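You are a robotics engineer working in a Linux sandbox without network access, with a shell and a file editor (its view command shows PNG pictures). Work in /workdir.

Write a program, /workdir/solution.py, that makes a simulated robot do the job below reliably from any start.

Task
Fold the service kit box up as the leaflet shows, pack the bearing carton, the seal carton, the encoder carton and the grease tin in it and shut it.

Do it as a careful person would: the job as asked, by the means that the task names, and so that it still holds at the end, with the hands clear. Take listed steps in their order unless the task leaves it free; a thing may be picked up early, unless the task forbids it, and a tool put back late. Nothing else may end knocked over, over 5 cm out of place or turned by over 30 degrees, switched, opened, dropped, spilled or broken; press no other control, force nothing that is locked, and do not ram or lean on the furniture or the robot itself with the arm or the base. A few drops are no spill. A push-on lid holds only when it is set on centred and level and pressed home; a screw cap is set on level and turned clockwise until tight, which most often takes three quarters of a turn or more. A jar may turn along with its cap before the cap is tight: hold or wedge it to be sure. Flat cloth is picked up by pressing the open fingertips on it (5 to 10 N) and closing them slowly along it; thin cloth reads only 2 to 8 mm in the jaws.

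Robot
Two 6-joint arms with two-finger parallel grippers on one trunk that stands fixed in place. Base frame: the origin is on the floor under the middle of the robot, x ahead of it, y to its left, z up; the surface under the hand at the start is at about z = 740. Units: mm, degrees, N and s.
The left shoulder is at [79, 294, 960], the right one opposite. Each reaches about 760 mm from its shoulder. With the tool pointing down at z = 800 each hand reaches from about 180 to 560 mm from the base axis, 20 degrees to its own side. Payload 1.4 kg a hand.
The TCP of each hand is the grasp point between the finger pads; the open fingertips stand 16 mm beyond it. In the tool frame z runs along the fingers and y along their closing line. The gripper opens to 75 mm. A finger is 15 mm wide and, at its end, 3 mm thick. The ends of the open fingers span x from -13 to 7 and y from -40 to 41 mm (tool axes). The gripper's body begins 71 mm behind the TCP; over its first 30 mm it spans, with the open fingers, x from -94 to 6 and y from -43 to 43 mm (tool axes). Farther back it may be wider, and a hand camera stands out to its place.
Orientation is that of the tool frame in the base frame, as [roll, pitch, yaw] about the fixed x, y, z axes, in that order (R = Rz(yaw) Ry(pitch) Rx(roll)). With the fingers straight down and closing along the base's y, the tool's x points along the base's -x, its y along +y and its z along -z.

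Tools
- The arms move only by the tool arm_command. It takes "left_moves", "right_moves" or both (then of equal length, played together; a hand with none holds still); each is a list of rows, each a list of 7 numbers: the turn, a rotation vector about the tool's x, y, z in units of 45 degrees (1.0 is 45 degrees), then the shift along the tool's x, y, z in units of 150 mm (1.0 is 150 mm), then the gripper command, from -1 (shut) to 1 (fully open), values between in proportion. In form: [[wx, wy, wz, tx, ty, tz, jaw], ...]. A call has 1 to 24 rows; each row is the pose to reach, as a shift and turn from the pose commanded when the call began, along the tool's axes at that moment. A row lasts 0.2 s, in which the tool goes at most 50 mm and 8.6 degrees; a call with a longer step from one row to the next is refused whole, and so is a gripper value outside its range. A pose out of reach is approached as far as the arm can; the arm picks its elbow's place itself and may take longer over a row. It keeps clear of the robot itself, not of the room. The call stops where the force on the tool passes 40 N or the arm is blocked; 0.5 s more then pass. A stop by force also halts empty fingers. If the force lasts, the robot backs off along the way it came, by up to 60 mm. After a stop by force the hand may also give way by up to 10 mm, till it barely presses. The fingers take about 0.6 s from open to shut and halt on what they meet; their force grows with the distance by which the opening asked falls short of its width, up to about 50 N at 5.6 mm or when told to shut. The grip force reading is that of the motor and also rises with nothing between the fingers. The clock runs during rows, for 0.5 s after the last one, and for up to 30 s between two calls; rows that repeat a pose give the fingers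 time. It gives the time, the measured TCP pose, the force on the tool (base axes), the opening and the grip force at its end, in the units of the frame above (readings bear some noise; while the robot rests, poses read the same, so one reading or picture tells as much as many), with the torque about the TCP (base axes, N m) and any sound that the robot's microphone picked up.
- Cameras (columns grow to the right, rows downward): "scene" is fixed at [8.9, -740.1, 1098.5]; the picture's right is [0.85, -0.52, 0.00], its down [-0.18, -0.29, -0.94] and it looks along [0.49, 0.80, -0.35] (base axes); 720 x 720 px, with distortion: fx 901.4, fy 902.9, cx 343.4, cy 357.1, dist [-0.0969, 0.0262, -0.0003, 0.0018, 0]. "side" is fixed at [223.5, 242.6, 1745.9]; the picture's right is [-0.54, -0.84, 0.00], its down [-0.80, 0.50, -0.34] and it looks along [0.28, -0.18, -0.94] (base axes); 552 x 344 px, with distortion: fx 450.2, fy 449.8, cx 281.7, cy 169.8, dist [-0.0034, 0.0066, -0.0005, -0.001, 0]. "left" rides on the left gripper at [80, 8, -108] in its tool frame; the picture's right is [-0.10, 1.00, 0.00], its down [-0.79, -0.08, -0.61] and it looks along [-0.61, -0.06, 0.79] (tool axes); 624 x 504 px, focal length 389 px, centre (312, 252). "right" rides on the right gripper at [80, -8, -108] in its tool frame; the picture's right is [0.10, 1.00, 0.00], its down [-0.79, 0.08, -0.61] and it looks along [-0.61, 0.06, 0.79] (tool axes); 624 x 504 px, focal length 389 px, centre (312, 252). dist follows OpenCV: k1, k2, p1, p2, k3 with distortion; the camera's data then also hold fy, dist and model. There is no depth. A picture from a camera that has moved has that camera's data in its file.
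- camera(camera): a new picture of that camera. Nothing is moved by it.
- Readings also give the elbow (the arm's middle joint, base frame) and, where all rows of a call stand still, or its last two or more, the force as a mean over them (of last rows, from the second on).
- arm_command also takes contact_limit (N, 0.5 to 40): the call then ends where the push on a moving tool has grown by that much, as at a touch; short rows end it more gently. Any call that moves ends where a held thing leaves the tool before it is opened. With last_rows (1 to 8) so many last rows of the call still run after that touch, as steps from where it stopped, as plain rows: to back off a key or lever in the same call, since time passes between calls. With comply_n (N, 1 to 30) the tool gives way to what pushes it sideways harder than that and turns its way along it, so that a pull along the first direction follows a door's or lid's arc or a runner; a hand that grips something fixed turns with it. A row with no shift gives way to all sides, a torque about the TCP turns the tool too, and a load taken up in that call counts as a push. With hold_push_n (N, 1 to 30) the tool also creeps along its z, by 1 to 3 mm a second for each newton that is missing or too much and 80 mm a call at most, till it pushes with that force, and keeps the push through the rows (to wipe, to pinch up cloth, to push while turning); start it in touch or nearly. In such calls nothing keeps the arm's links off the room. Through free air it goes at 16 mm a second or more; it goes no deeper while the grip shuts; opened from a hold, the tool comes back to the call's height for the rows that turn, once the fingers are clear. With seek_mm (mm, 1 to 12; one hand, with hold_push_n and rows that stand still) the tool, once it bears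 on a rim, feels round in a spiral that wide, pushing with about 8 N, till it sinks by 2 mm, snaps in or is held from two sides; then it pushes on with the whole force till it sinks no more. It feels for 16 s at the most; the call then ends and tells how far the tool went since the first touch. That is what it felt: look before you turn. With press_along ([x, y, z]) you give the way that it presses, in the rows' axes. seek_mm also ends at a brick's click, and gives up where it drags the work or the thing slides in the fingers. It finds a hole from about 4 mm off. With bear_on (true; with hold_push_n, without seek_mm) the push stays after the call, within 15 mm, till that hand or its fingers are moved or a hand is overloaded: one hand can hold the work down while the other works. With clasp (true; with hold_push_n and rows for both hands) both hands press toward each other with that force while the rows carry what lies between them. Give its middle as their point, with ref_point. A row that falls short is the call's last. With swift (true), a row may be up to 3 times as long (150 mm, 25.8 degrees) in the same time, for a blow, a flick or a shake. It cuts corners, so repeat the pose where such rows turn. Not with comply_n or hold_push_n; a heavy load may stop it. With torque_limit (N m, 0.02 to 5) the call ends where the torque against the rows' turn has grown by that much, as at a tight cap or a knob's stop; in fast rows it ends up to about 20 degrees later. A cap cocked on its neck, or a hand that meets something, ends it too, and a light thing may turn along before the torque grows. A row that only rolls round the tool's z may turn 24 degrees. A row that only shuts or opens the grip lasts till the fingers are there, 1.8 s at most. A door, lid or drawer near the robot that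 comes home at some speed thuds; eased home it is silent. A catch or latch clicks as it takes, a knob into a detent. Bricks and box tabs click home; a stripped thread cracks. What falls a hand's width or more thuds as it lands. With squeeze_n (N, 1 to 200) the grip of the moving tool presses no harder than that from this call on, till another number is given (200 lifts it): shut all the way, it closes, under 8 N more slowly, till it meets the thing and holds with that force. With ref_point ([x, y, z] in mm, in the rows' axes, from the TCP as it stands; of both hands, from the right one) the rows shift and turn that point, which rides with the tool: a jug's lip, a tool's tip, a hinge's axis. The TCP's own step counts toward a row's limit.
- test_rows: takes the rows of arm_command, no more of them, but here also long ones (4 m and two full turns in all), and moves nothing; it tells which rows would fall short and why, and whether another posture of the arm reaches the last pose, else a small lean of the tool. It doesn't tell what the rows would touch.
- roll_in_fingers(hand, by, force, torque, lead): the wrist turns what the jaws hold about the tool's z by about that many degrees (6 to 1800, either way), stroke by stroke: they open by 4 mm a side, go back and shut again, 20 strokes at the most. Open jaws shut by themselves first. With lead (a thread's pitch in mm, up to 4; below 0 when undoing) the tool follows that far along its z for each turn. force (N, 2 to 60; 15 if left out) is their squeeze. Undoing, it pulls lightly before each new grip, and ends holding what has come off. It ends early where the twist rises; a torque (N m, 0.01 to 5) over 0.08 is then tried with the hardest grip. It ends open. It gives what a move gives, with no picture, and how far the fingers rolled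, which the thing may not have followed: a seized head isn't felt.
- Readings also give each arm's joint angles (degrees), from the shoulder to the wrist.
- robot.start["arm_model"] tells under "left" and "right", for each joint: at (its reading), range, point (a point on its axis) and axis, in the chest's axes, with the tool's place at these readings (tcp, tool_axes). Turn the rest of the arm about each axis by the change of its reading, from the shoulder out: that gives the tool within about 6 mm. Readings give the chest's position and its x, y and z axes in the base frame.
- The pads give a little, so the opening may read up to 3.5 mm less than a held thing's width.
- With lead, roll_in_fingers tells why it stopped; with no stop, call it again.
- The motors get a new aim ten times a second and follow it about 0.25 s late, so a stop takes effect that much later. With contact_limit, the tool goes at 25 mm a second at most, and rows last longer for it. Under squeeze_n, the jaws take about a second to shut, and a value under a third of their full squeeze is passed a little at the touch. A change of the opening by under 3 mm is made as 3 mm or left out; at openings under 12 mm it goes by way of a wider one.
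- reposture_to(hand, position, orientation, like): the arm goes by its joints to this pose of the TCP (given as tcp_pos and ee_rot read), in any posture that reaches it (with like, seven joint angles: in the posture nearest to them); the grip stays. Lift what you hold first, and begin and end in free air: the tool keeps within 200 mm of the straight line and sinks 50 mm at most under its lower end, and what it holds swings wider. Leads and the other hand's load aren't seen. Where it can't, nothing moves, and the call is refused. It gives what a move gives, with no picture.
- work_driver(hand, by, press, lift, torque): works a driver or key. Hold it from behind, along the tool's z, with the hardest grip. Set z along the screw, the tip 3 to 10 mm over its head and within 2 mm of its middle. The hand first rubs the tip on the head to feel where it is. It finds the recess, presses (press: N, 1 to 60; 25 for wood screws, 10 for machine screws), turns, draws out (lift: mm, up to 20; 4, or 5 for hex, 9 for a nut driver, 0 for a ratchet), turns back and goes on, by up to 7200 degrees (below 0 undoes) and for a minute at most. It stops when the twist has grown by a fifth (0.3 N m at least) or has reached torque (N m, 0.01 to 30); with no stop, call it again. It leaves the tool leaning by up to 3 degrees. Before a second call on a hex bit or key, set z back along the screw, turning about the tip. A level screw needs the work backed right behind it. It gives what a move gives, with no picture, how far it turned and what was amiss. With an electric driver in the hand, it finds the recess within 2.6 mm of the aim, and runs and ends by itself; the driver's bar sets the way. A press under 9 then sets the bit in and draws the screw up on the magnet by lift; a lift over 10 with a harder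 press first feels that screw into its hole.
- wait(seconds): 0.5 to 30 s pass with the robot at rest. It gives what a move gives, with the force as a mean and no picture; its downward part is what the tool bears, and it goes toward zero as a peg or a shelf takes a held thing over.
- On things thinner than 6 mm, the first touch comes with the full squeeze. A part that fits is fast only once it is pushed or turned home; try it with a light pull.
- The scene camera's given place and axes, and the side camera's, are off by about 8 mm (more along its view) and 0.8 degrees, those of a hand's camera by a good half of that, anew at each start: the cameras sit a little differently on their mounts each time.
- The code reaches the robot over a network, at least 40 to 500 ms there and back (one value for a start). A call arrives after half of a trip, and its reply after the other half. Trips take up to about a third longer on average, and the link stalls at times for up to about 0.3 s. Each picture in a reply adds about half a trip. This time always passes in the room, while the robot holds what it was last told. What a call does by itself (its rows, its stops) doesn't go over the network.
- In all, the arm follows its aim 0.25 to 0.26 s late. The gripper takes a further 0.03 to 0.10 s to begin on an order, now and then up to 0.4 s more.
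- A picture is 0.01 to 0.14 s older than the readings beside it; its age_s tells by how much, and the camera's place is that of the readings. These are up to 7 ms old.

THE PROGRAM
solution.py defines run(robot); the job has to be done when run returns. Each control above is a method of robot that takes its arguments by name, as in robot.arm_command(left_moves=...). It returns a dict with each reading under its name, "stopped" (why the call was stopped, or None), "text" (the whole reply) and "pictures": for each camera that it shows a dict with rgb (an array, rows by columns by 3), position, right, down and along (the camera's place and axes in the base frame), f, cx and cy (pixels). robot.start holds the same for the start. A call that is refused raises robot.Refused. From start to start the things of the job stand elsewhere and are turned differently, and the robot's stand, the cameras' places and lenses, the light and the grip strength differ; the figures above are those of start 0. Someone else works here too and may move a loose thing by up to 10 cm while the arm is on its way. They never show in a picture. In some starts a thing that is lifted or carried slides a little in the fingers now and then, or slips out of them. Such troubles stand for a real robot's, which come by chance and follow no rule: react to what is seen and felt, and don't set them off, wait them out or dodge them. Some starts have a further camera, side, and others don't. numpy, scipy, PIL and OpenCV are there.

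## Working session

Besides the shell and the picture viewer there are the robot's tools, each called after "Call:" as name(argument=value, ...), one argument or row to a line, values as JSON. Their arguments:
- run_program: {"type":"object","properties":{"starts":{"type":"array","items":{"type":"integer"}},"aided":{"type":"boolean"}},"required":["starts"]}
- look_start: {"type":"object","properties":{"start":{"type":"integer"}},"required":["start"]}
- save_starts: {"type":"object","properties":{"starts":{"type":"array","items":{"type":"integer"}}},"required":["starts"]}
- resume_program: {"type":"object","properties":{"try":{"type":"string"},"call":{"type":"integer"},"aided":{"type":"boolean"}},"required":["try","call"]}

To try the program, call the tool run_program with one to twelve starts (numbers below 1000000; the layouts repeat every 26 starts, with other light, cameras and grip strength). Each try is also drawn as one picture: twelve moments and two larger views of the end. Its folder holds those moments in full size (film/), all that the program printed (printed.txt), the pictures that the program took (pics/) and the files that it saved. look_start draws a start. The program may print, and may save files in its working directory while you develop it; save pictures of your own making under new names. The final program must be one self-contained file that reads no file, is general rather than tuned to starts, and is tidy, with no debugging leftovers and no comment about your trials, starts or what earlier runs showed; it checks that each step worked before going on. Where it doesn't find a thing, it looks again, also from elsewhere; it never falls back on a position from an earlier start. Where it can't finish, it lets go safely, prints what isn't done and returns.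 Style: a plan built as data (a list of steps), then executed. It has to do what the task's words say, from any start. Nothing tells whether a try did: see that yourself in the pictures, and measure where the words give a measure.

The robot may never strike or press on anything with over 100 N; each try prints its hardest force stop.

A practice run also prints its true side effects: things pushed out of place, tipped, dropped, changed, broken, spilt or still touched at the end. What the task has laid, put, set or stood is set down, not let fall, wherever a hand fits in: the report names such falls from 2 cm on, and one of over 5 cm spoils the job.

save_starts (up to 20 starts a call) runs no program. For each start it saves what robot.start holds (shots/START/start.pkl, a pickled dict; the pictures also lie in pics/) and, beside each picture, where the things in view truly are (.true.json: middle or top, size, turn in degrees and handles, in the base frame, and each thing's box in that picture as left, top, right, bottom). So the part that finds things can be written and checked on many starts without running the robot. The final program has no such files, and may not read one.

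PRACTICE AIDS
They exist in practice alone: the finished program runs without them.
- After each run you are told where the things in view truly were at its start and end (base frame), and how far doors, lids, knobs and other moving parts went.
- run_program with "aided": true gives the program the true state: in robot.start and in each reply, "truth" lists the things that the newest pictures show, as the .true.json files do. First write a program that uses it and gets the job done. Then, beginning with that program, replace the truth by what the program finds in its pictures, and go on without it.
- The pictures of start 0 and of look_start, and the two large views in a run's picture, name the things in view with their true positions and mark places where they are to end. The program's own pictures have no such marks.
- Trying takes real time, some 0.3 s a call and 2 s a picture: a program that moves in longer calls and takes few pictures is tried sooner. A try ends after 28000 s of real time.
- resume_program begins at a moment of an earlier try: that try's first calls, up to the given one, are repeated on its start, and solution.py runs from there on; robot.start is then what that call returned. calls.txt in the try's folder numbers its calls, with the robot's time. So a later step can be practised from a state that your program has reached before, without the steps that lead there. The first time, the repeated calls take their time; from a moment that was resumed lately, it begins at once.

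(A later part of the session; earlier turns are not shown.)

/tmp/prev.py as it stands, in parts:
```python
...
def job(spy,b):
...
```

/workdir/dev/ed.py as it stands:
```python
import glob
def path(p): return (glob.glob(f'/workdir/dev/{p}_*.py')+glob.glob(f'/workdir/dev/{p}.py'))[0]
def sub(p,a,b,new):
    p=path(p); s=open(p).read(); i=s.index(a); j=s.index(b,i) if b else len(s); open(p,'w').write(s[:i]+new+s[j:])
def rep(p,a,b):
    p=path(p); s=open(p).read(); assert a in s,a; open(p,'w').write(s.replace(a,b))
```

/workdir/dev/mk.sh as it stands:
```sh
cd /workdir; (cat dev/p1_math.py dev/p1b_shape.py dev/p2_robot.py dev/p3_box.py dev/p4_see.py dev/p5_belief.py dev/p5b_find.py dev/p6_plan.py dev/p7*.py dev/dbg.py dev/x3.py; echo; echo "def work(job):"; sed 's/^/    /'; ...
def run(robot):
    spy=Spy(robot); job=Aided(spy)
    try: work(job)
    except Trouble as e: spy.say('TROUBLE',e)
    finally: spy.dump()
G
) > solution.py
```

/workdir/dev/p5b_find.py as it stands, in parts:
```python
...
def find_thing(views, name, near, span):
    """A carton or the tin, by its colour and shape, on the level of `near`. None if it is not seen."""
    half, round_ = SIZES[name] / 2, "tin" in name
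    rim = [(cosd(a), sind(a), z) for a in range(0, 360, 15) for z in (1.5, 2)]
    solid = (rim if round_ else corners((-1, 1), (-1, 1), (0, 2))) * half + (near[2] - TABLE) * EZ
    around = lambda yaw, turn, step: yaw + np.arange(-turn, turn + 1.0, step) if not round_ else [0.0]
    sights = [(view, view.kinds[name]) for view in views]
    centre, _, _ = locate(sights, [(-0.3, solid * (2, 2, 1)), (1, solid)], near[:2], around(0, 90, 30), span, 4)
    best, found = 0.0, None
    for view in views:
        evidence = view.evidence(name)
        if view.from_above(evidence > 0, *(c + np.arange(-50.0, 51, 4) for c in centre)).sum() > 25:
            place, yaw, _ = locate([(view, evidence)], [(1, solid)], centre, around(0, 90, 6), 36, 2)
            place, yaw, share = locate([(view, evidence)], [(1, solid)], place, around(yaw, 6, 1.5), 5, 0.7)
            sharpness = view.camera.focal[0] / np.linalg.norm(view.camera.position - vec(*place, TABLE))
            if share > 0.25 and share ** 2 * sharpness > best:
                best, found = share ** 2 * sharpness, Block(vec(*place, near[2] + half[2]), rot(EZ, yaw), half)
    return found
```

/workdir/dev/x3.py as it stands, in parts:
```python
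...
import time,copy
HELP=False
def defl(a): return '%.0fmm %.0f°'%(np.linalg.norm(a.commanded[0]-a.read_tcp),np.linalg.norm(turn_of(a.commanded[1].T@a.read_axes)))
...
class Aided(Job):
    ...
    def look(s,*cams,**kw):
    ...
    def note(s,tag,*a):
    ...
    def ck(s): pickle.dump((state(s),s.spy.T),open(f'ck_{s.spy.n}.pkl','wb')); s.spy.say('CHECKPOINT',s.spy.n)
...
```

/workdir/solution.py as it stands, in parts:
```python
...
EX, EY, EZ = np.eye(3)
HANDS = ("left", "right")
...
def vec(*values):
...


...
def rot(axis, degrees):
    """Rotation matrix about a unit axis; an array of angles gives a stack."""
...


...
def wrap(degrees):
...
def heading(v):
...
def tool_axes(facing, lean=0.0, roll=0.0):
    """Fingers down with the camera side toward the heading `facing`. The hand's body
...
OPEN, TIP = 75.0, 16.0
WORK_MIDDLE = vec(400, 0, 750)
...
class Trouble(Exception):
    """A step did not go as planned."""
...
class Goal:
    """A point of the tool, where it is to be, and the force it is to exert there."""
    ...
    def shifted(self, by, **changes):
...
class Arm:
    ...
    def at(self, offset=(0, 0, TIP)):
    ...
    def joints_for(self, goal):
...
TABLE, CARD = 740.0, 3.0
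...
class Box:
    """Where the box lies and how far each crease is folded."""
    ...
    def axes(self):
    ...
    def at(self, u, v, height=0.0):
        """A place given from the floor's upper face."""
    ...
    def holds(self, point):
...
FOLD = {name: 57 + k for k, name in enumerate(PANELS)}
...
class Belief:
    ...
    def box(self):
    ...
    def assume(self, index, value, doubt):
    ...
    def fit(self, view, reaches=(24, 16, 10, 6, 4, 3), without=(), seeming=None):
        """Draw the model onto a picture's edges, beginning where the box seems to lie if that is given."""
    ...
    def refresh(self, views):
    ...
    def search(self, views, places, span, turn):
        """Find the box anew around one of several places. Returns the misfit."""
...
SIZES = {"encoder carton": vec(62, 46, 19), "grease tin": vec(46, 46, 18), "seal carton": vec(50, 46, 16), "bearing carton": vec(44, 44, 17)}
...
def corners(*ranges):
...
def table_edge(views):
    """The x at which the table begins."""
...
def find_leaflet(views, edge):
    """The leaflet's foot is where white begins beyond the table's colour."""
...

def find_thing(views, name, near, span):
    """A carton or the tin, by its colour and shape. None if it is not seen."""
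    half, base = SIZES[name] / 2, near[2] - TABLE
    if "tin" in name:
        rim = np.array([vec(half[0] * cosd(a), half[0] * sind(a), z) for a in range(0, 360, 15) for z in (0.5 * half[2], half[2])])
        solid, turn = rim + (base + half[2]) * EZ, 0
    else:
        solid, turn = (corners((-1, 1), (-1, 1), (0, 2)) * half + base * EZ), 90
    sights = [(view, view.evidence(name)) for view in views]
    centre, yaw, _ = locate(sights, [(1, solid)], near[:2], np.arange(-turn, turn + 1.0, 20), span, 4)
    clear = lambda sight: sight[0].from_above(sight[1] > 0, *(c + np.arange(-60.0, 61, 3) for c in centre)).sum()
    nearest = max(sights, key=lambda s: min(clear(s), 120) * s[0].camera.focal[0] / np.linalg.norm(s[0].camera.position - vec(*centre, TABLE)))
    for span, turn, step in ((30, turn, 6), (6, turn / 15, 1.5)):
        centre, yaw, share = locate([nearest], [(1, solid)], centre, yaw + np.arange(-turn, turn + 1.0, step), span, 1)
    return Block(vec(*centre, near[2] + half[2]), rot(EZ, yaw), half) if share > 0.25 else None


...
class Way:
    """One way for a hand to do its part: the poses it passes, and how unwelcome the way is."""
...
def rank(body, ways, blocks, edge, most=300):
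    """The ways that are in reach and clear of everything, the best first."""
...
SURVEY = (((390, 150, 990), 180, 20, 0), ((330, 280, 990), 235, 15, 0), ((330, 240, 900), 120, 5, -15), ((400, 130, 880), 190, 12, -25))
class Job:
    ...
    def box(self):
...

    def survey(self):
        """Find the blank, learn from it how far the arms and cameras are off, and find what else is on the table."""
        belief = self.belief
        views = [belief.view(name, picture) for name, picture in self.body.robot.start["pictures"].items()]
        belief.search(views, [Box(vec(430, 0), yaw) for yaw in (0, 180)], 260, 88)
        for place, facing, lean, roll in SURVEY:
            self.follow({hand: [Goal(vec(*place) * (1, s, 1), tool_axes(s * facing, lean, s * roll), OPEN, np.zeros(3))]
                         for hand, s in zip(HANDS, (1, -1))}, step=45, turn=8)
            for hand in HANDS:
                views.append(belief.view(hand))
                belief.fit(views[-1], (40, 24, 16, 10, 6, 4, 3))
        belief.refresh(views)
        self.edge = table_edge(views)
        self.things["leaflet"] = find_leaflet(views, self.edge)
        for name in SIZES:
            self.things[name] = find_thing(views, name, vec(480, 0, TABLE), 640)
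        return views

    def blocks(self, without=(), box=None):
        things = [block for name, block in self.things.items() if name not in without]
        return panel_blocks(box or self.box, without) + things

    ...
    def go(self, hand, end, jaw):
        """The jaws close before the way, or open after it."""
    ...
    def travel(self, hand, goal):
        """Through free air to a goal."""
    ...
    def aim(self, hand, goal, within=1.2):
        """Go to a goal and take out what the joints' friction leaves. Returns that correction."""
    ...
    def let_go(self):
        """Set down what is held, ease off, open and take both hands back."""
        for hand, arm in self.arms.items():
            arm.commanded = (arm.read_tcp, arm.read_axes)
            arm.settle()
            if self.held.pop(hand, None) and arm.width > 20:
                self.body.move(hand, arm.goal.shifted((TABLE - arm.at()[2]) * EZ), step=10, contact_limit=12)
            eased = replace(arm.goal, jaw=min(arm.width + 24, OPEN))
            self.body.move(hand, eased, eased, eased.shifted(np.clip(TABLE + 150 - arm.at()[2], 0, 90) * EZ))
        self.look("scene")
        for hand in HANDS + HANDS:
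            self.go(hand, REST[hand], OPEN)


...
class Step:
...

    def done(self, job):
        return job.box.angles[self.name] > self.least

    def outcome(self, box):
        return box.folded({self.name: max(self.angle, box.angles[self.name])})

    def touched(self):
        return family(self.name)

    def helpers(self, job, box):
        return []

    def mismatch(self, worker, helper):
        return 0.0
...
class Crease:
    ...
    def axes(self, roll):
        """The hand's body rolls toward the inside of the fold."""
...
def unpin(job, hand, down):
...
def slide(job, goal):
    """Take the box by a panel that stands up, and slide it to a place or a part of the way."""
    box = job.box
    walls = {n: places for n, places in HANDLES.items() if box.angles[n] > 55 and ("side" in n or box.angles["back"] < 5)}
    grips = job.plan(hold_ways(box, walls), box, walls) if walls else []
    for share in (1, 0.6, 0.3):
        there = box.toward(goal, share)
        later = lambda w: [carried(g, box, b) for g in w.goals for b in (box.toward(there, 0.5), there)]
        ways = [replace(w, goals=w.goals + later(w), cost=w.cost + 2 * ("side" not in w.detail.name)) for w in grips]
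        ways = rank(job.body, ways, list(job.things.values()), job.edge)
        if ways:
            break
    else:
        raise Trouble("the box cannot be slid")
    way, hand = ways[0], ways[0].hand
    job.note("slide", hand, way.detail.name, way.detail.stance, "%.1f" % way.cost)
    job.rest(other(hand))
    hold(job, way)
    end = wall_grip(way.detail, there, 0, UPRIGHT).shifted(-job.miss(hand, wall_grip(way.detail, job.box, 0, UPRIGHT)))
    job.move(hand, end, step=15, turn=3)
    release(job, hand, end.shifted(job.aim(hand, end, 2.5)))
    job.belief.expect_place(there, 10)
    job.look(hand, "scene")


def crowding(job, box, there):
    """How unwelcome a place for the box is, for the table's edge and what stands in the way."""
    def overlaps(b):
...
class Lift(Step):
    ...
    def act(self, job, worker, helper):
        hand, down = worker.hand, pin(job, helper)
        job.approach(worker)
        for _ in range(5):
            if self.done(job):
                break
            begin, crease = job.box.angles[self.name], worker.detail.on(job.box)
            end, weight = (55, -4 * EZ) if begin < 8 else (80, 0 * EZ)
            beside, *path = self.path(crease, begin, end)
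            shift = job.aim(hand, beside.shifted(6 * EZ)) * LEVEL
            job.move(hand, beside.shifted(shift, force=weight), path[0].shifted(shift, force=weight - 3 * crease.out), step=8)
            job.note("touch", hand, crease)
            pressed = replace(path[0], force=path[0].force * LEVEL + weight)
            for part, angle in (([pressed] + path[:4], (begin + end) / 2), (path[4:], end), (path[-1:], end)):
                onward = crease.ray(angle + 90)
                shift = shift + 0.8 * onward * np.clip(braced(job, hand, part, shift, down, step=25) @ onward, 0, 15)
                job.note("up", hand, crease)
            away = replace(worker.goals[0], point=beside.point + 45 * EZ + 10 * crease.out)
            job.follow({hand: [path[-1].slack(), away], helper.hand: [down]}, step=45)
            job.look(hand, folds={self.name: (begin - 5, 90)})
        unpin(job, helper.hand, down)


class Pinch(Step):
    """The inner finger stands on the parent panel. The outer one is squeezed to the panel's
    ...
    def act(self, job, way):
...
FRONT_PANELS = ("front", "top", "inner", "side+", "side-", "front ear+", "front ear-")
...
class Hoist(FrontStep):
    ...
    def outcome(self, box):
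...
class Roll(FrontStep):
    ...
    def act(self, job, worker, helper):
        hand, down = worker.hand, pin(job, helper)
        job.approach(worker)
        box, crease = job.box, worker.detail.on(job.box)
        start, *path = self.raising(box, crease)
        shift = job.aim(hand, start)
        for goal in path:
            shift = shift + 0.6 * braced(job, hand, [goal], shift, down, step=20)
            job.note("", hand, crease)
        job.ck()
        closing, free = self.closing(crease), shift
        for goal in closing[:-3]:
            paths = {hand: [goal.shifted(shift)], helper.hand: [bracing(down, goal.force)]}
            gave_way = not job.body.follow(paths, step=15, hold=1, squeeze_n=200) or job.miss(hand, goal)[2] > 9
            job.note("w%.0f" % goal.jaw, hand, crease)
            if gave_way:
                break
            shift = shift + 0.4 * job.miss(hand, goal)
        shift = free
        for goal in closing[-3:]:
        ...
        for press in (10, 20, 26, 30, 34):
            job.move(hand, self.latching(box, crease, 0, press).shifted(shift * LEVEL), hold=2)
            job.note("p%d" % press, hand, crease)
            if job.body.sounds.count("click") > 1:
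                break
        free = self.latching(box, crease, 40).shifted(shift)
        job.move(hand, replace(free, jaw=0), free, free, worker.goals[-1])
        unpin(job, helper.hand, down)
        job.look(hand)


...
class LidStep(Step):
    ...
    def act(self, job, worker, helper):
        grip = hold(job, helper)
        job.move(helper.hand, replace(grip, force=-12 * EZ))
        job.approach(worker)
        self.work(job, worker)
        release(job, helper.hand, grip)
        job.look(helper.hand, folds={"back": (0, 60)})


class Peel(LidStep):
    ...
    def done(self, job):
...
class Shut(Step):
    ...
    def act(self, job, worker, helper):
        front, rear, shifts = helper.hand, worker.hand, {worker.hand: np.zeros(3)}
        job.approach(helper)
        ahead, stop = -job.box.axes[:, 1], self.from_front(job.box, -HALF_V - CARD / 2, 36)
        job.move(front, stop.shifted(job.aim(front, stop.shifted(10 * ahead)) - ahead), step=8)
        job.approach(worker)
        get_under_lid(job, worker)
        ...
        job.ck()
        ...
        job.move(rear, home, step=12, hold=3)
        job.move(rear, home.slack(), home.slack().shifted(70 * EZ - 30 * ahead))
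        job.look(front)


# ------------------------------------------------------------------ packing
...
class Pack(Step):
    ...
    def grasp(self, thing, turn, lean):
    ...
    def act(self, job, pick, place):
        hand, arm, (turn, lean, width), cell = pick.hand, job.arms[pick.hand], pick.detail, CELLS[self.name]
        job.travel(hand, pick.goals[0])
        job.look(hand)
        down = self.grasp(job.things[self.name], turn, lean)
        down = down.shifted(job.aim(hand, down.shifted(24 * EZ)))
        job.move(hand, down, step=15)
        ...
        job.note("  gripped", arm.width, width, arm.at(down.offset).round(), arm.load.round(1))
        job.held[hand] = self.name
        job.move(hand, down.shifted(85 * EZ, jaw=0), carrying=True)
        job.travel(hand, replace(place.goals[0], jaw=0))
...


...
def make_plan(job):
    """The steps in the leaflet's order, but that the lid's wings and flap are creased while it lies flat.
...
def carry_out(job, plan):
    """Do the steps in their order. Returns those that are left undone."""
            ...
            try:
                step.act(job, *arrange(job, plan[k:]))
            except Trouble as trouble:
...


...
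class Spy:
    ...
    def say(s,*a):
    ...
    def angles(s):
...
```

```bash
cd /workdir/dev; python3 - <<'EOF'
from ed import *
sub('p7','    def survey(self):','    def blocks(self','''    def look_round(self):
        """Pictures from the survey's places, one after another."""
        for (place, facing, lean, roll), (hand, s) in product(SURVEY, zip(HANDS, (1, -1))):
            goal = Goal(vec(*place) * (1, s, 1), tool_axes(s * facing, lean, s * roll), OPEN, np.zeros(3))
            if rank(self.body, [Way(hand, [goal])], self.blocks(), self.edge) and self.go(hand, self.arms[hand].joints_for(goal), OPEN):
                view = self.belief.view(hand)
                self.belief.fit(view, (40, 24, 16, 10, 6, 4, 3))
                self.belief.refresh([view])
                yield view

    def survey(self):
        """Find the blank, learn from it how far the arms and cameras are off, and find what else is on the table."""
        belief = self.belief
        views = [belief.view(name, picture) for name, picture in self.body.robot.start["pictures"].items()]
        belief.search(views, [Box(vec(430, 0), yaw) for yaw in (0, 180)], 260, 88)
        views += self.look_round()
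        belief.refresh(views)
        self.edge = table_edge(views)
        self.things["leaflet"] = find_leaflet(views, self.edge)
        for name in SIZES:
            self.spot(name, views)
        return views

    def spot(self, name, views, near=WORK_MIDDLE, span=640):
        """Note where pictures show a thing. False if they don't."""
        thing = find_thing(views, name, near, span, TABLE)
        if thing and self.box.holds(thing.centre):
            thing = find_thing(views, name, thing.centre, 12, TABLE + CARD)
        if thing:
            self.things[name] = thing
        return bool(thing)

    def find(self, name):
        """Find a thing anew: from where the cameras are, and else from the survey's places."""
        if not self.spot(name, [self.belief.view(camera) for camera in (*self.fixed, *HANDS)]):
            if not any(self.spot(name, [view]) for view in self.look_round()):
                raise Trouble("it is not found")

''')
rep('p5b','def find_thing(views, name, near, span):\n    """A carton or the tin, by its colour and shape, on the level of `near`. None if it is not seen."""','def find_thing(views, name, near, span, level):\n    """A carton or the tin that lies on a level, by its colour and shape. None if it is not seen."""')
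rep('p5b','(near[2] - TABLE) * EZ','(level - TABLE) * EZ')
rep('p5b','near[2] + half[2]','level + half[2]')
rep('p7','''    def helpers(self, job, box):
        return []

''','''    def prepare(self, job):
        pass

    def helpers(self, job, box):
        return []

''')
rep('p7','''        self.look("scene")
        for hand in HANDS + HANDS:''','''        for hand in HANDS + HANDS:''')
rep('p7f','''                step.act(job''','''                step.prepare(job)
                step.act(job''')
rep('p7a','''    job.look(hand, "scene")''','''    job.look(hand, "scene")
    turn = rot(EZ, job.box.yaw - box.yaw)
    for thing in job.things.values():
        if box.holds(thing.centre):
            thing.centre, thing.axes = job.box.at(0, 0) + turn @ (thing.centre - box.at(0, 0)), turn @ thing.axes''')
sub('p7e','    def done(self, job):','    def outcome','''    def done(self, job):
        """It lies in the box, clear of where the wings and the flap will come."""
        if self.name not in job.things:
            return False
        thing = job.things[self.name]
        points = corners((-1, 1), (-1, 1), [0]) * thing.half * (0.8 if "tin" in self.name else 1) @ thing.axes.T + thing.centre
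        return bool((np.abs((points - job.box.at(0, 4)) @ job.box.axes)[:, :2] < (83, 72)).all())

    def prepare(self, job):
        job.find(self.name)

''')
sub('p7e','        job.travel(hand, pick.goals[0])','        down = down.shifted(job.aim(hand, down.shifted(24','''        before = job.things[self.name]
        job.travel(hand, pick.goals[0])
        if not job.spot(self.name, job.look(hand), before.centre, 60):
            raise Trouble("it is not where it was")
        thing = job.things[self.name]
        turned = wrap(2 * (heading(thing.axes[:, 0]) - heading(before.axes[:, 0]))) / 2
        if thing.half[0] - thing.half[1] < 3:
            turned, width = wrap(4 * turned) / 4, 2 * thing.half[0]
        if np.linalg.norm(thing.centre - before.centre) > 25 or abs(turned) > 20:
            raise Trouble("it has moved")
        down = self.grasp(replace(thing, axes=before.axes), turn + turned, lean)
''')
rep('p7e','''        job.held[hand] = self.name
''','''        if abs(arm.width - width) > 9:
            raise Trouble("the fingers did not close on it")
        job.held[hand] = self.name
''')
rep('p7e','''        job.look(hand)
        job.note("  at"''','''        if not job.spot(self.name, job.look(hand), down.point, 90):
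            raise Trouble("it is not seen in the box")
        job.note("  at"''')
rep('p7c','''        unpin(job, helper.hand, down)
        job.look(hand)''','''        unpin(job, helper.hand, down)
        for name in FRONT_PANELS:
            job.belief.assume([FOLD[name]], self.outcome(box).angles[name], 3.0)
        job.look(hand, "scene")''')
rep('p7d','''        job.look(helper.hand, folds={"back": (0, 60)})''','''        job.look(worker.hand, helper.hand, folds={"back": (0, 45), "lid": (0, 25)})''')
rep('p7d','''        job.ck()
        job.look(front)
''','''        job.ck()
        job.look(front, folds={"back": (85, 95), "lid": (25, 65)})
''')
rep('p7d','''.shifted(70 * EZ - 30 * ahead))
        job.look(front)''','''.shifted(70 * EZ - 30 * ahead))
        for name in ("wing+", "wing-", "flap"):
            job.belief.assume([FOLD[name]], 89, 1.0)
        job.look(front, rear, folds={"back": (80, 95), "lid": (55, 95)})''')
EOF
cd ..; sed -i 's/^HELP=False/HELP=True/' dev/x3.py; cat > tmp/body.txt <<'EOF'
job.survey()
job.spy.say('LEFT',[str(s) for s in carry_out(job,make_plan(job))])
EOF
bash dev/mk.sh < tmp/body.txt; python3 -c "import solution"; python3 -m pyflakes solution.py 2>&1 | head; (for i in $(seq 1 40); do sleep 30; top -b -n1 | head -14 | tail -11; done > tmp/top.txt 2>&1 &)
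```

```text
python3.13: No module named pyflakes
```

Call:
run_program(
  starts=[17,1,6,16],
  aided=true,
)

```text
start 17: the program ran to its end; ended at 777 s after 371 calls; force stops 1, the hardest at 40 N; side effects: none; picture: runs/092_start17/film.png
truly, at the start (base frame, mm): service kit box middle [391.0, -77.0, 741.0], turned 0.0 degrees; bearing carton middle [302.0, -438.0, 748.0], turned 109.0 degrees; service kit box inside top [391.0, -75.0, 743.0], turned 0.0 degrees; seal carton middle [438.0, -441.0, 748.0], turned -105.0 degrees; encoder carton middle [551.0, 367.0, 749.0], turned 67.0 degrees; grease tin middle [265.0, 311.0, 749.0], turned 45.0 degrees; service kit box left back ear middle [273.0, 31.0, 741.0], turned to 0.0 degrees (shut 90.0, open 0.0); service kit box left lid wing middle [284.0, 138.0, 741.0], turned to 0.0 degrees (shut 90.0, open 0.0); service kit box back wall middle [391.0, 31.0, 741.0], turned to -0.0 degrees (shut 90.0, open 0.0); service kit box left side middle [272.0, -76.0, 741.0], turned to 0.0 degrees (shut 90.0, open 0.0); service kit box lid middle [391.0, 134.0, 741.0], turned to 0.0 degrees (shut 90.0, open 0.0); service kit box left front ear middle [272.0, -184.0, 741.0], turned to -0.0 degrees (shut 90.0, open 0.0); service kit box front wall middle [390.0, -185.0, 741.0], turned to -0.0 degrees (shut 90.0, open 0.0); service kit box wall top middle [390.0, -215.0, 741.0], turned to -0.0 degrees (shut 90.0, open 0.0); service kit box inner wall middle [390.0, -244.0, 741.0], turned to -0.0 degrees (shut 90.0, open 0.0); service kit box lid flap middle [391.0, 233.0, 741.0], turned to 0.0 degrees (shut 90.0, open 0.0)
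truly, at the end (base frame, mm): service kit box middle [363.0, 19.0, 742.0], turned 5.0 degrees; bearing carton middle [302.0, -438.0, 748.0], turned 109.0 degrees; service kit box inside top [363.0, 20.0, 743.0], turned 5.0 degrees; seal carton middle [438.0, -441.0, 748.0], turned -105.0 degrees; encoder carton middle [551.0, 367.0, 749.0], turned 67.0 degrees; grease tin middle [203.0, 336.0, 749.0], turned 72.0 degrees; service kit box lid flap middle [334.0, 327.0, 742.0], turned to 0.0 degrees (shut 90.0, open 0.0); service kit box lid middle [343.0, 229.0, 741.0], turned to 0.0 degrees (shut 90.0, open 0.0); service kit box right lid wing middle [450.0, 242.0, 742.0], turned to 0.2 degrees (shut 90.0, open 0.0); service kit box left lid wing middle [236.0, 222.0, 742.0], turned to 0.1 degrees (shut 90.0, open 0.0); service kit box inner wall middle [373.0, -89.0, 801.0], turned to 51.4 degrees (shut 90.0, open 0.0); service kit box wall top middle [374.0, -105.0, 777.0], turned to 40.0 degrees (shut 90.0, open 0.0); service kit box right back ear middle [426.0, 104.0, 775.0], turned to 88.1 degrees (shut 90.0, open 0.0); service kit box back wall middle [353.0, 127.0, 742.0], turned to -0.0 degrees (shut 90.0, open 0.0); service kit box left back ear middle [285.0, 87.0, 775.0], turned to 95.1 degrees (shut 90.0, open 0.0); service kit box front wall middle [372.0, -84.0, 758.0], turned to 37.7 degrees (shut 90.0, open 0.0)
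truly, parts that move: service kit box left back ear turns from 90 (shut) to 0 (open) degrees: 0 at the start, -2.7 to 163.5 on the way, 95.1 at the end; service kit box left lid wing turns from 90 (shut) to 0 (open) degrees: 0 at the start, 0 to 0.2 on the way, 0.1 at the end; service kit box back wall turns from 90 (shut) to 0 (open) degrees: -0 at the start, -2.1 to 0.6 on the way, -0 at the end; service kit box left side turns from 90 (shut) to 0 (open) degrees: 0 at the start, 0 to 136.1 on the way, 72.9 at the end; service kit box lid turns from 90 (shut) to 0 (open) degrees: 0 at the start, -0.5 to 1.6 on the way, 0 at the end; service kit box left front ear turns from 90 (shut) to 0 (open) degrees: -0 at the start, -2.8 to 156.2 on the way, 88.9 at the end; service kit box front wall turns from 90 (shut) to 0 (open) degrees: -0 at the start, -2.4 to 93.8 on the way, 37.7 at the end; service kit box wall top turns from 90 (shut) to 0 (open) degrees: -0 at the start, -0 to 91 on the way, 40 at the end
roll inner: stopped in row 4 (right hand): the force on the tool passed its limit at 40 N (the readings are from after the stop); the commanded pose is now the measured one
roll inner: the box does not look as it should
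roll inner: stopped in row 3 (right hand): the arm was blocked; the commanded pose is now the measured one

start 1: the program ran to its end; ended at 858 s after 424 calls; force stops 0; side effects: none; picture: runs/092_start1/film.png
truly, at the start (base frame, mm): service kit box middle [367.0, -51.0, 741.0], turned 17.0 degrees; bearing carton middle [413.0, -451.0, 748.0], turned -45.0 degrees; service kit box inside top [367.0, -49.0, 743.0], turned 17.0 degrees; seal carton middle [423.0, -371.0, 748.0], turned 164.0 degrees; encoder carton middle [377.0, 376.0, 749.0], turned -57.0 degrees; grease tin middle [490.0, 183.0, 749.0], turned 72.0 degrees; service kit box left front ear middle [286.0, -188.0, 741.0], turned to -0.0 degrees (shut 90.0, open 0.0); service kit box left side middle [254.0, -85.0, 741.0], turned to 0.0 degrees (shut 90.0, open 0.0); service kit box front wall middle [399.0, -154.0, 741.0], turned to -0.0 degrees (shut 90.0, open 0.0); service kit box wall top middle [408.0, -183.0, 741.0], turned to -0.0 degrees (shut 90.0, open 0.0); service kit box inner wall middle [416.0, -211.0, 741.0], turned to -0.0 degrees (shut 90.0, open 0.0); service kit box lid flap middle [277.0, 245.0, 741.0], turned to 0.0 degrees (shut 90.0, open 0.0); service kit box left back ear middle [223.0, 18.0, 741.0], turned to 0.0 degrees (shut 90.0, open 0.0); service kit box back wall middle [336.0, 53.0, 741.0], turned to -0.0 degrees (shut 90.0, open 0.0); service kit box right front ear middle [512.0, -119.0, 741.0], turned to -0.0 degrees (shut 90.0, open 0.0); service kit box right side middle [480.0, -16.0, 741.0], turned to 0.0 degrees (shut 90.0, open 0.0)
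truly, at the end (base frame, mm): service kit box middle [394.0, -2.0, 741.0], turned -11.0 degrees; bearing carton middle [413.0, -451.0, 748.0], turned -45.0 degrees; service kit box inside top [395.0, 0.0, 743.0], turned -11.0 degrees; seal carton middle [423.0, -371.0, 748.0], turned 164.0 degrees; encoder carton middle [377.0, 376.0, 749.0], turned -57.0 degrees; grease tin middle [602.0, 172.0, 749.0], turned 88.0 degrees; service kit box left lid wing middle [329.0, 230.0, 743.0], turned to 0.7 degrees (shut 90.0, open 0.0); service kit box lid flap middle [453.0, 303.0, 742.0], turned to 0.3 degrees (shut 90.0, open 0.0); service kit box inner wall middle [374.0, -108.0, 804.0], turned to 52.6 degrees (shut 90.0, open 0.0); service kit box wall top middle [371.0, -122.0, 779.0], turned to 32.0 degrees (shut 90.0, open 0.0); service kit box lid middle [434.0, 206.0, 742.0], turned to -0.6 degrees (shut 90.0, open 0.0); service kit box left back ear middle [334.0, 110.0, 773.0], turned to 46.2 degrees (shut 90.0, open 0.0); service kit box front wall middle [375.0, -102.0, 759.0], turned to 40.5 degrees (shut 90.0, open 0.0); service kit box right front ear middle [450.0, -93.0, 776.0], turned to 87.6 degrees (shut 90.0, open 0.0); service kit box left front ear middle [308.0, -65.0, 776.0], turned to 88.6 degrees (shut 90.0, open 0.0); service kit box back wall middle [415.0, 105.0, 742.0], turned to 0.7 degrees (shut 90.0, open 0.0)
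truly, parts that move: service kit box left front ear turns from 90 (shut) to 0 (open) degrees: -0 at the start, -3.4 to 156.2 on the way, 88.6 at the end; service kit box left side turns from 90 (shut) to 0 (open) degrees: 0 at the start, 0 to 136.4 on the way, 71.2 at the end; service kit box front wall turns from 90 (shut) to 0 (open) degrees: -0 at the start, -1.4 to 98.8 on the way, 40.5 at the end; service kit box wall top turns from 90 (shut) to 0 (open) degrees: -0 at the start, -0.3 to 90.2 on the way, 32 at the end; service kit box inner wall turns from 90 (shut) to 0 (open) degrees: -0 at the start, -1.5 to 94.3 on the way, 52.6 at the end; service kit box lid flap turns from 90 (shut) to 0 (open) degrees: 0 at the start, 0 to 0.3 on the way, 0.3 at the end; service kit box left back ear turns from 90 (shut) to 0 (open) degrees: 0 at the start, -3.4 to 156.2 on the way, 46.2 at the end; service kit box back wall turns from 90 (shut) to 0 (open) degrees: -0 at the start, -2.1 to 16.7 on the way, 0.7 at the end
roll inner: the box does not look as it should
roll inner: the box does not look as it should
roll inner: the box does not look as it should

start 6: the program ran to its end; ended at 524 s after 254 calls; force stops 0; side effects: none; picture: runs/092_start6/film.png
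truly, at the start (base frame, mm): service kit box middle [410.0, -35.0, 741.0], turned -154.0 degrees; bearing carton middle [491.0, -432.0, 748.0], turned -66.0 degrees; service kit box inside top [411.0, -36.0, 743.0], turned -154.0 degrees; seal carton middle [299.0, -423.0, 748.0], turned 83.0 degrees; encoder carton middle [438.0, 250.0, 749.0], turned -35.0 degrees; grease tin middle [317.0, 313.0, 749.0], turned -168.0 degrees; service kit box inner wall middle [338.0, 117.0, 741.0], turned to -0.0 degrees (shut 90.0, open 0.0); service kit box wall top middle [351.0, 90.0, 741.0], turned to -0.0 degrees (shut 90.0, open 0.0); service kit box front wall middle [364.0, 63.0, 741.0], turned to -0.0 degrees (shut 90.0, open 0.0); service kit box right front ear middle [258.0, 11.0, 741.0], turned to -0.0 degrees (shut 90.0, open 0.0); service kit box left front ear middle [470.0, 113.0, 741.0], turned to -0.0 degrees (shut 90.0, open 0.0); service kit box right back ear middle [351.0, -183.0, 741.0], turned to 0.0 degrees (shut 90.0, open 0.0); service kit box right side middle [304.0, -86.0, 741.0], turned to 0.0 degrees (shut 90.0, open 0.0); service kit box right lid wing middle [406.0, -275.0, 741.0], turned to 0.0 degrees (shut 90.0, open 0.0); service kit box left side middle [517.0, 17.0, 741.0], turned to 0.0 degrees (shut 90.0, open 0.0); service kit box back wall middle [457.0, -132.0, 741.0], turned to -0.0 degrees (shut 90.0, open 0.0)
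truly, at the end (base frame, mm): service kit box middle [401.0, -40.0, 741.0], turned 162.0 degrees; bearing carton middle [491.0, -432.0, 748.0], turned -66.0 degrees; service kit box inside top [400.0, -41.0, 743.0], turned 162.0 degrees; seal carton middle [299.0, -423.0, 748.0], turned 83.0 degrees; encoder carton middle [438.0, 250.0, 749.0], turned -35.0 degrees; grease tin middle [317.0, 313.0, 749.0], turned -168.0 degrees; service kit box right front ear middle [322.0, 99.0, 742.0], turned to -0.0 degrees (shut 90.0, open 0.0); service kit box right side middle [288.0, -3.0, 742.0], turned to 0.2 degrees (shut 90.0, open 0.0); service kit box back wall middle [367.0, -142.0, 742.0], turned to 0.2 degrees (shut 90.0, open 0.0); service kit box left back ear middle [462.0, -173.0, 767.0], turned to -1.1 degrees (shut 90.0, open 0.0); service kit box left side middle [495.0, -71.0, 767.0], turned to 72.3 degrees (shut 90.0, open 0.0); service kit box front wall middle [434.0, 63.0, 742.0], turned to 0.0 degrees (shut 90.0, open 0.0); service kit box wall top middle [444.0, 92.0, 742.0], turned to -0.0 degrees (shut 90.0, open 0.0); service kit box right back ear middle [255.0, -105.0, 742.0], turned to 0.7 degrees (shut 90.0, open 0.0); service kit box lid middle [335.0, -240.0, 742.0], turned to -0.2 degrees (shut 90.0, open 0.0); service kit box inner wall middle [453.0, 120.0, 742.0], turned to -0.0 degrees (shut 90.0, open 0.0)
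truly, parts that move: service kit box inner wall turns from 90 (shut) to 0 (open) degrees: -0 at the start, -0 to -0 on the way, -0 at the end; service kit box wall top turns from 90 (shut) to 0 (open) degrees: -0 at the start, -0 to -0 on the way, -0 at the end; service kit box front wall turns from 90 (shut) to 0 (open) degrees: -0 at the start, -0 to 0.1 on the way, 0 at the end; service kit box right front ear turns from 90 (shut) to 0 (open) degrees: -0 at the start, -0 to -0 on the way, -0 at the end; service kit box left front ear turns from 90 (shut) to 0 (open) degrees: -0 at the start, -1.3 to -0 on the way, -1 at the end; service kit box right back ear turns from 90 (shut) to 0 (open) degrees: 0 at the start, 0 to 0.8 on the way, 0.7 at the end; service kit box right side turns from 90 (shut) to 0 (open) degrees: 0 at the start, 0 to 0.3 on the way, 0.2 at the end; service kit box right lid wing turns from 90 (shut) to 0 (open) degrees: 0 at the start, 0 to 0.1 on the way, 0.1 at the end

start 16: the program ran to its end; ended at 1581 s after 808 calls; force stops 0; side effects: none; picture: runs/092_start16/film.png
truly, at the start (base frame, mm): service kit box middle [457.0, -97.0, 741.0], turned 16.0 degrees; bearing carton middle [314.0, -314.0, 748.0], turned -46.0 degrees; service kit box inside top [456.0, -96.0, 743.0], turned 16.0 degrees; seal carton middle [444.0, -500.0, 748.0], turned 89.0 degrees; encoder carton middle [329.0, 366.0, 749.0], turned -92.0 degrees; grease tin middle [468.0, 282.0, 749.0], turned -173.0 degrees; service kit box left side middle [343.0, -130.0, 741.0], turned to 0.0 degrees (shut 90.0, open 0.0); service kit box left front ear middle [373.0, -233.0, 741.0], turned to -0.0 degrees (shut 90.0, open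 0.0); service kit box front wall middle [486.0, -201.0, 741.0], turned to -0.0 degrees (shut 90.0, open 0.0); service kit box wall top middle [494.0, -230.0, 741.0], turned to -0.0 degrees (shut 90.0, open 0.0); service kit box left back ear middle [314.0, -26.0, 741.0], turned to 0.0 degrees (shut 90.0, open 0.0); service kit box inner wall middle [502.0, -259.0, 741.0], turned to -0.0 degrees (shut 90.0, open 0.0); service kit box left lid wing middle [295.0, 80.0, 741.0], turned to 0.0 degrees (shut 90.0, open 0.0); service kit box back wall middle [427.0, 7.0, 741.0], turned to -0.0 degrees (shut 90.0, open 0.0); service kit box lid middle [399.0, 106.0, 741.0], turned to 0.0 degrees (shut 90.0, open 0.0); service kit box lid flap middle [372.0, 201.0, 741.0], turned to 0.0 degrees (shut 90.0, open 0.0)
truly, at the end (base frame, mm): service kit box middle [363.0, -100.0, 741.0], turned 0.0 degrees; bearing carton middle [318.0, -135.0, 751.0], turned 92.0 degrees; service kit box inside top [363.0, -98.0, 743.0], turned 0.0 degrees; seal carton middle [394.0, -136.0, 751.0], turned -88.0 degrees; encoder carton middle [323.0, -66.0, 752.0], turned 90.0 degrees; grease tin middle [403.0, -66.0, 752.0], turned 99.0 degrees; service kit box wall top middle [363.0, -178.0, 795.0], turned to 74.0 degrees (shut 90.0, open 0.0); service kit box front wall middle [363.0, -181.0, 768.0], turned to 89.7 degrees (shut 90.0, open 0.0); service kit box inner wall middle [363.0, -174.0, 770.0], turned to 104.9 degrees (shut 90.0, open 0.0); service kit box lid flap middle [363.0, -170.0, 773.0], turned to 87.5 degrees (shut 90.0, open 0.0); service kit box back wall middle [363.0, -17.0, 768.0], turned to 87.7 degrees (shut 90.0, open 0.0); service kit box lid middle [363.0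, -93.0, 795.0], turned to 92.2 degrees (shut 90.0, open 0.0); service kit box left back ear middle [300.0, -22.0, 768.0], turned to 90.0 degrees (shut 90.0, open 0.0); service kit box right back ear middle [425.0, -21.0, 768.0], turned to 89.5 degrees (shut 90.0, open 0.0); service kit box left lid wing middle [275.0, -96.0, 774.0], turned to 88.0 degrees (shut 90.0, open 0.0); service kit box right lid wing middle [450.0, -96.0, 774.0], turned to 89.0 degrees (shut 90.0, open 0.0)
truly, parts that move: service kit box left side turns from 90 (shut) to 0 (open) degrees: 0 at the start, 0 to 136.2 on the way, 89.1 at the end; service kit box left front ear turns from 90 (shut) to 0 (open) degrees: -0 at the start, -3 to 157 on the way, 89.6 at the end; service kit box front wall turns from 90 (shut) to 0 (open) degrees: -0 at the start, -2.1 to 93.1 on the way, 89.7 at the end; service kit box wall top turns from 90 (shut) to 0 (open) degrees: -0 at the start, -0.3 to 80.6 on the way, 74 at the end; service kit box left back ear turns from 90 (shut) to 0 (open) degrees: 0 at the start, -3 to 163.4 on the way, 90 at the end; service kit box inner wall turns from 90 (shut) to 0 (open) degrees: -0 at the start, -0 to 111.5 on the way, 104.9 at the end; service kit box left lid wing turns from 90 (shut) to 0 (open) degrees: 0 at the start, 0 to 156.7 on the way, 88 at the end; service kit box back wall turns from 90 (shut) to 0 (open) degrees: -0 at the start, -0.7 to 90.5 on the way, 87.7 at the end
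raise back: the box does not look as it should
raise back: the box does not look as it should
pack bearing carton: stopped in row 3 (right hand): the held thing left the tool; the commanded pose is now the measured one
```

```bash
cd /workdir; ls dev; wc -l dev/p*.py dev/dbg.py dev/x3.py; cat tmp/body.txt; head -30 tmp/top.txt
```

```text
br.sh
cal1.py
cal2.py
cal3.py
coll.py
core0.py
dbg.py
ed.py
exp0.py
fake.py
kin0.py
lg.py
mk.sh
mk0.sh
old_shape.py
p1_math.py
p1b_shape.py
p2_robot.py
p3_box.py
p4_see.py
p5_belief.py
p5b_find.py
p6_plan.py
p7_job.py
p7a_slide.py
p7b_fold.py
p7c_hem.py
p7d_lid.py
p7e_pack.py
p7f_main.py
replay.py
sheet.py
snaps.py
tr.sh
util.py
vis.py
x1.py
x2.py
x3.py
   134 dev/p1_math.py
    43 dev/p1b_shape.py
   171 dev/p2_robot.py
   134 dev/p3_box.py
   205 dev/p4_see.py
   201 dev/p5_belief.py
    46 dev/p5b_find.py
   159 dev/p6_plan.py
   340 dev/p7_job.py
   121 dev/p7a_slide.py
   248 dev/p7b_fold.py
   193 dev/p7c_hem.py
   169 dev/p7d_lid.py
    92 dev/p7e_pack.py
    42 dev/p7f_main.py
    33 dev/dbg.py
    56 dev/x3.py
  2387 total
job.survey()
job.spy.say('LEFT',[str(s) for s in carry_out(job,make_plan(job))])
MiB Mem :   3984.7 total,   3239.9 free,    497.1 used,    469.6 buff/cache     
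MiB Swap:      0.0 total,      0.0 free,      0.0 used.   3487.6 avail Mem 

  PID USER      PR  NI    VIRT    RES    SHR S  %CPU  %MEM     TIME+ COMMAND
11108 agent     20   0  564816 196672  49592 R 103.7   4.8   0:01.56 python3.13
    1 root      10 -10   65780  13880   9152 S   0.0   0.3   0:46.13 process_a+
    2 root      20   0       0      0      0 S   0.0   0.0   0:00.01 kthreadd
    3 root      20   0       0      0      0 S   0.0   0.0   0:00.00 pool_work+
    4 root       0 -20       0      0      0 I   0.0   0.0   0:00.00 kworker/R+
    5 root       0 -20       0      0      0 I   0.0   0.0   0:00.00 kworker/R+
    6 root       0 -20       0      0      0 I   0.0   0.0   0:00.00 kworker/R+
MiB Mem :   3984.7 total,   2861.9 free,    910.4 used,    434.3 buff/cache     
MiB Swap:      0.0 total,      0.0 free,      0.0 used.   3074.4 avail Mem 

  PID USER      PR  NI    VIRT    RES    SHR S  %CPU  %MEM     TIME+ COMMAND
11127 agent     20   0  579920 200708  53372 S  93.3   4.9   0:13.88 python3.13
11108 agent     20   0  591820 212772  53436 S  14.7   5.2   0:14.83 python3.13
11105 agent     20   0   19100  15504   8760 S   4.9   0.4   0:00.16 python3.13
    1 root      10 -10   69316  16228   9152 S   0.0   0.4   0:46.27 process_a+
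    2 root      20   0       0      0      0 S   0.0   0.0   0:00.01 kthreadd
    3 root      20   0       0      0      0 S   0.0   0.0   0:00.00 pool_work+
    4 root       0 -20       0      0      0 I   0.0   0.0   0:00.00 kworker/R+
MiB Mem :   3984.7 total,   2719.9 free,   1038.9 used,    448.2 buff/cache     
MiB Swap:      0.0 total,      0.0 free,      0.0 used.   2945.9 avail Mem 

  PID USER      PR  NI    VIRT    RES    SHR S  %CPU  %MEM     TIME+ COMMAND
11108 agent     20   0  560596 183492  54676 R  45.5   4.5   0:28.83 python3.13
11127 agent     20   0  621380 243584  54396 R  45.5   6.0   0:26.11 python3.13
11135 agent     20   0  622208 244116  54092 R  45.5   6.0   0:25.21 python3.13
11139 agent     20   0  620152 241924  53960 R  41.0   5.9   0:24.05 python3.13
```

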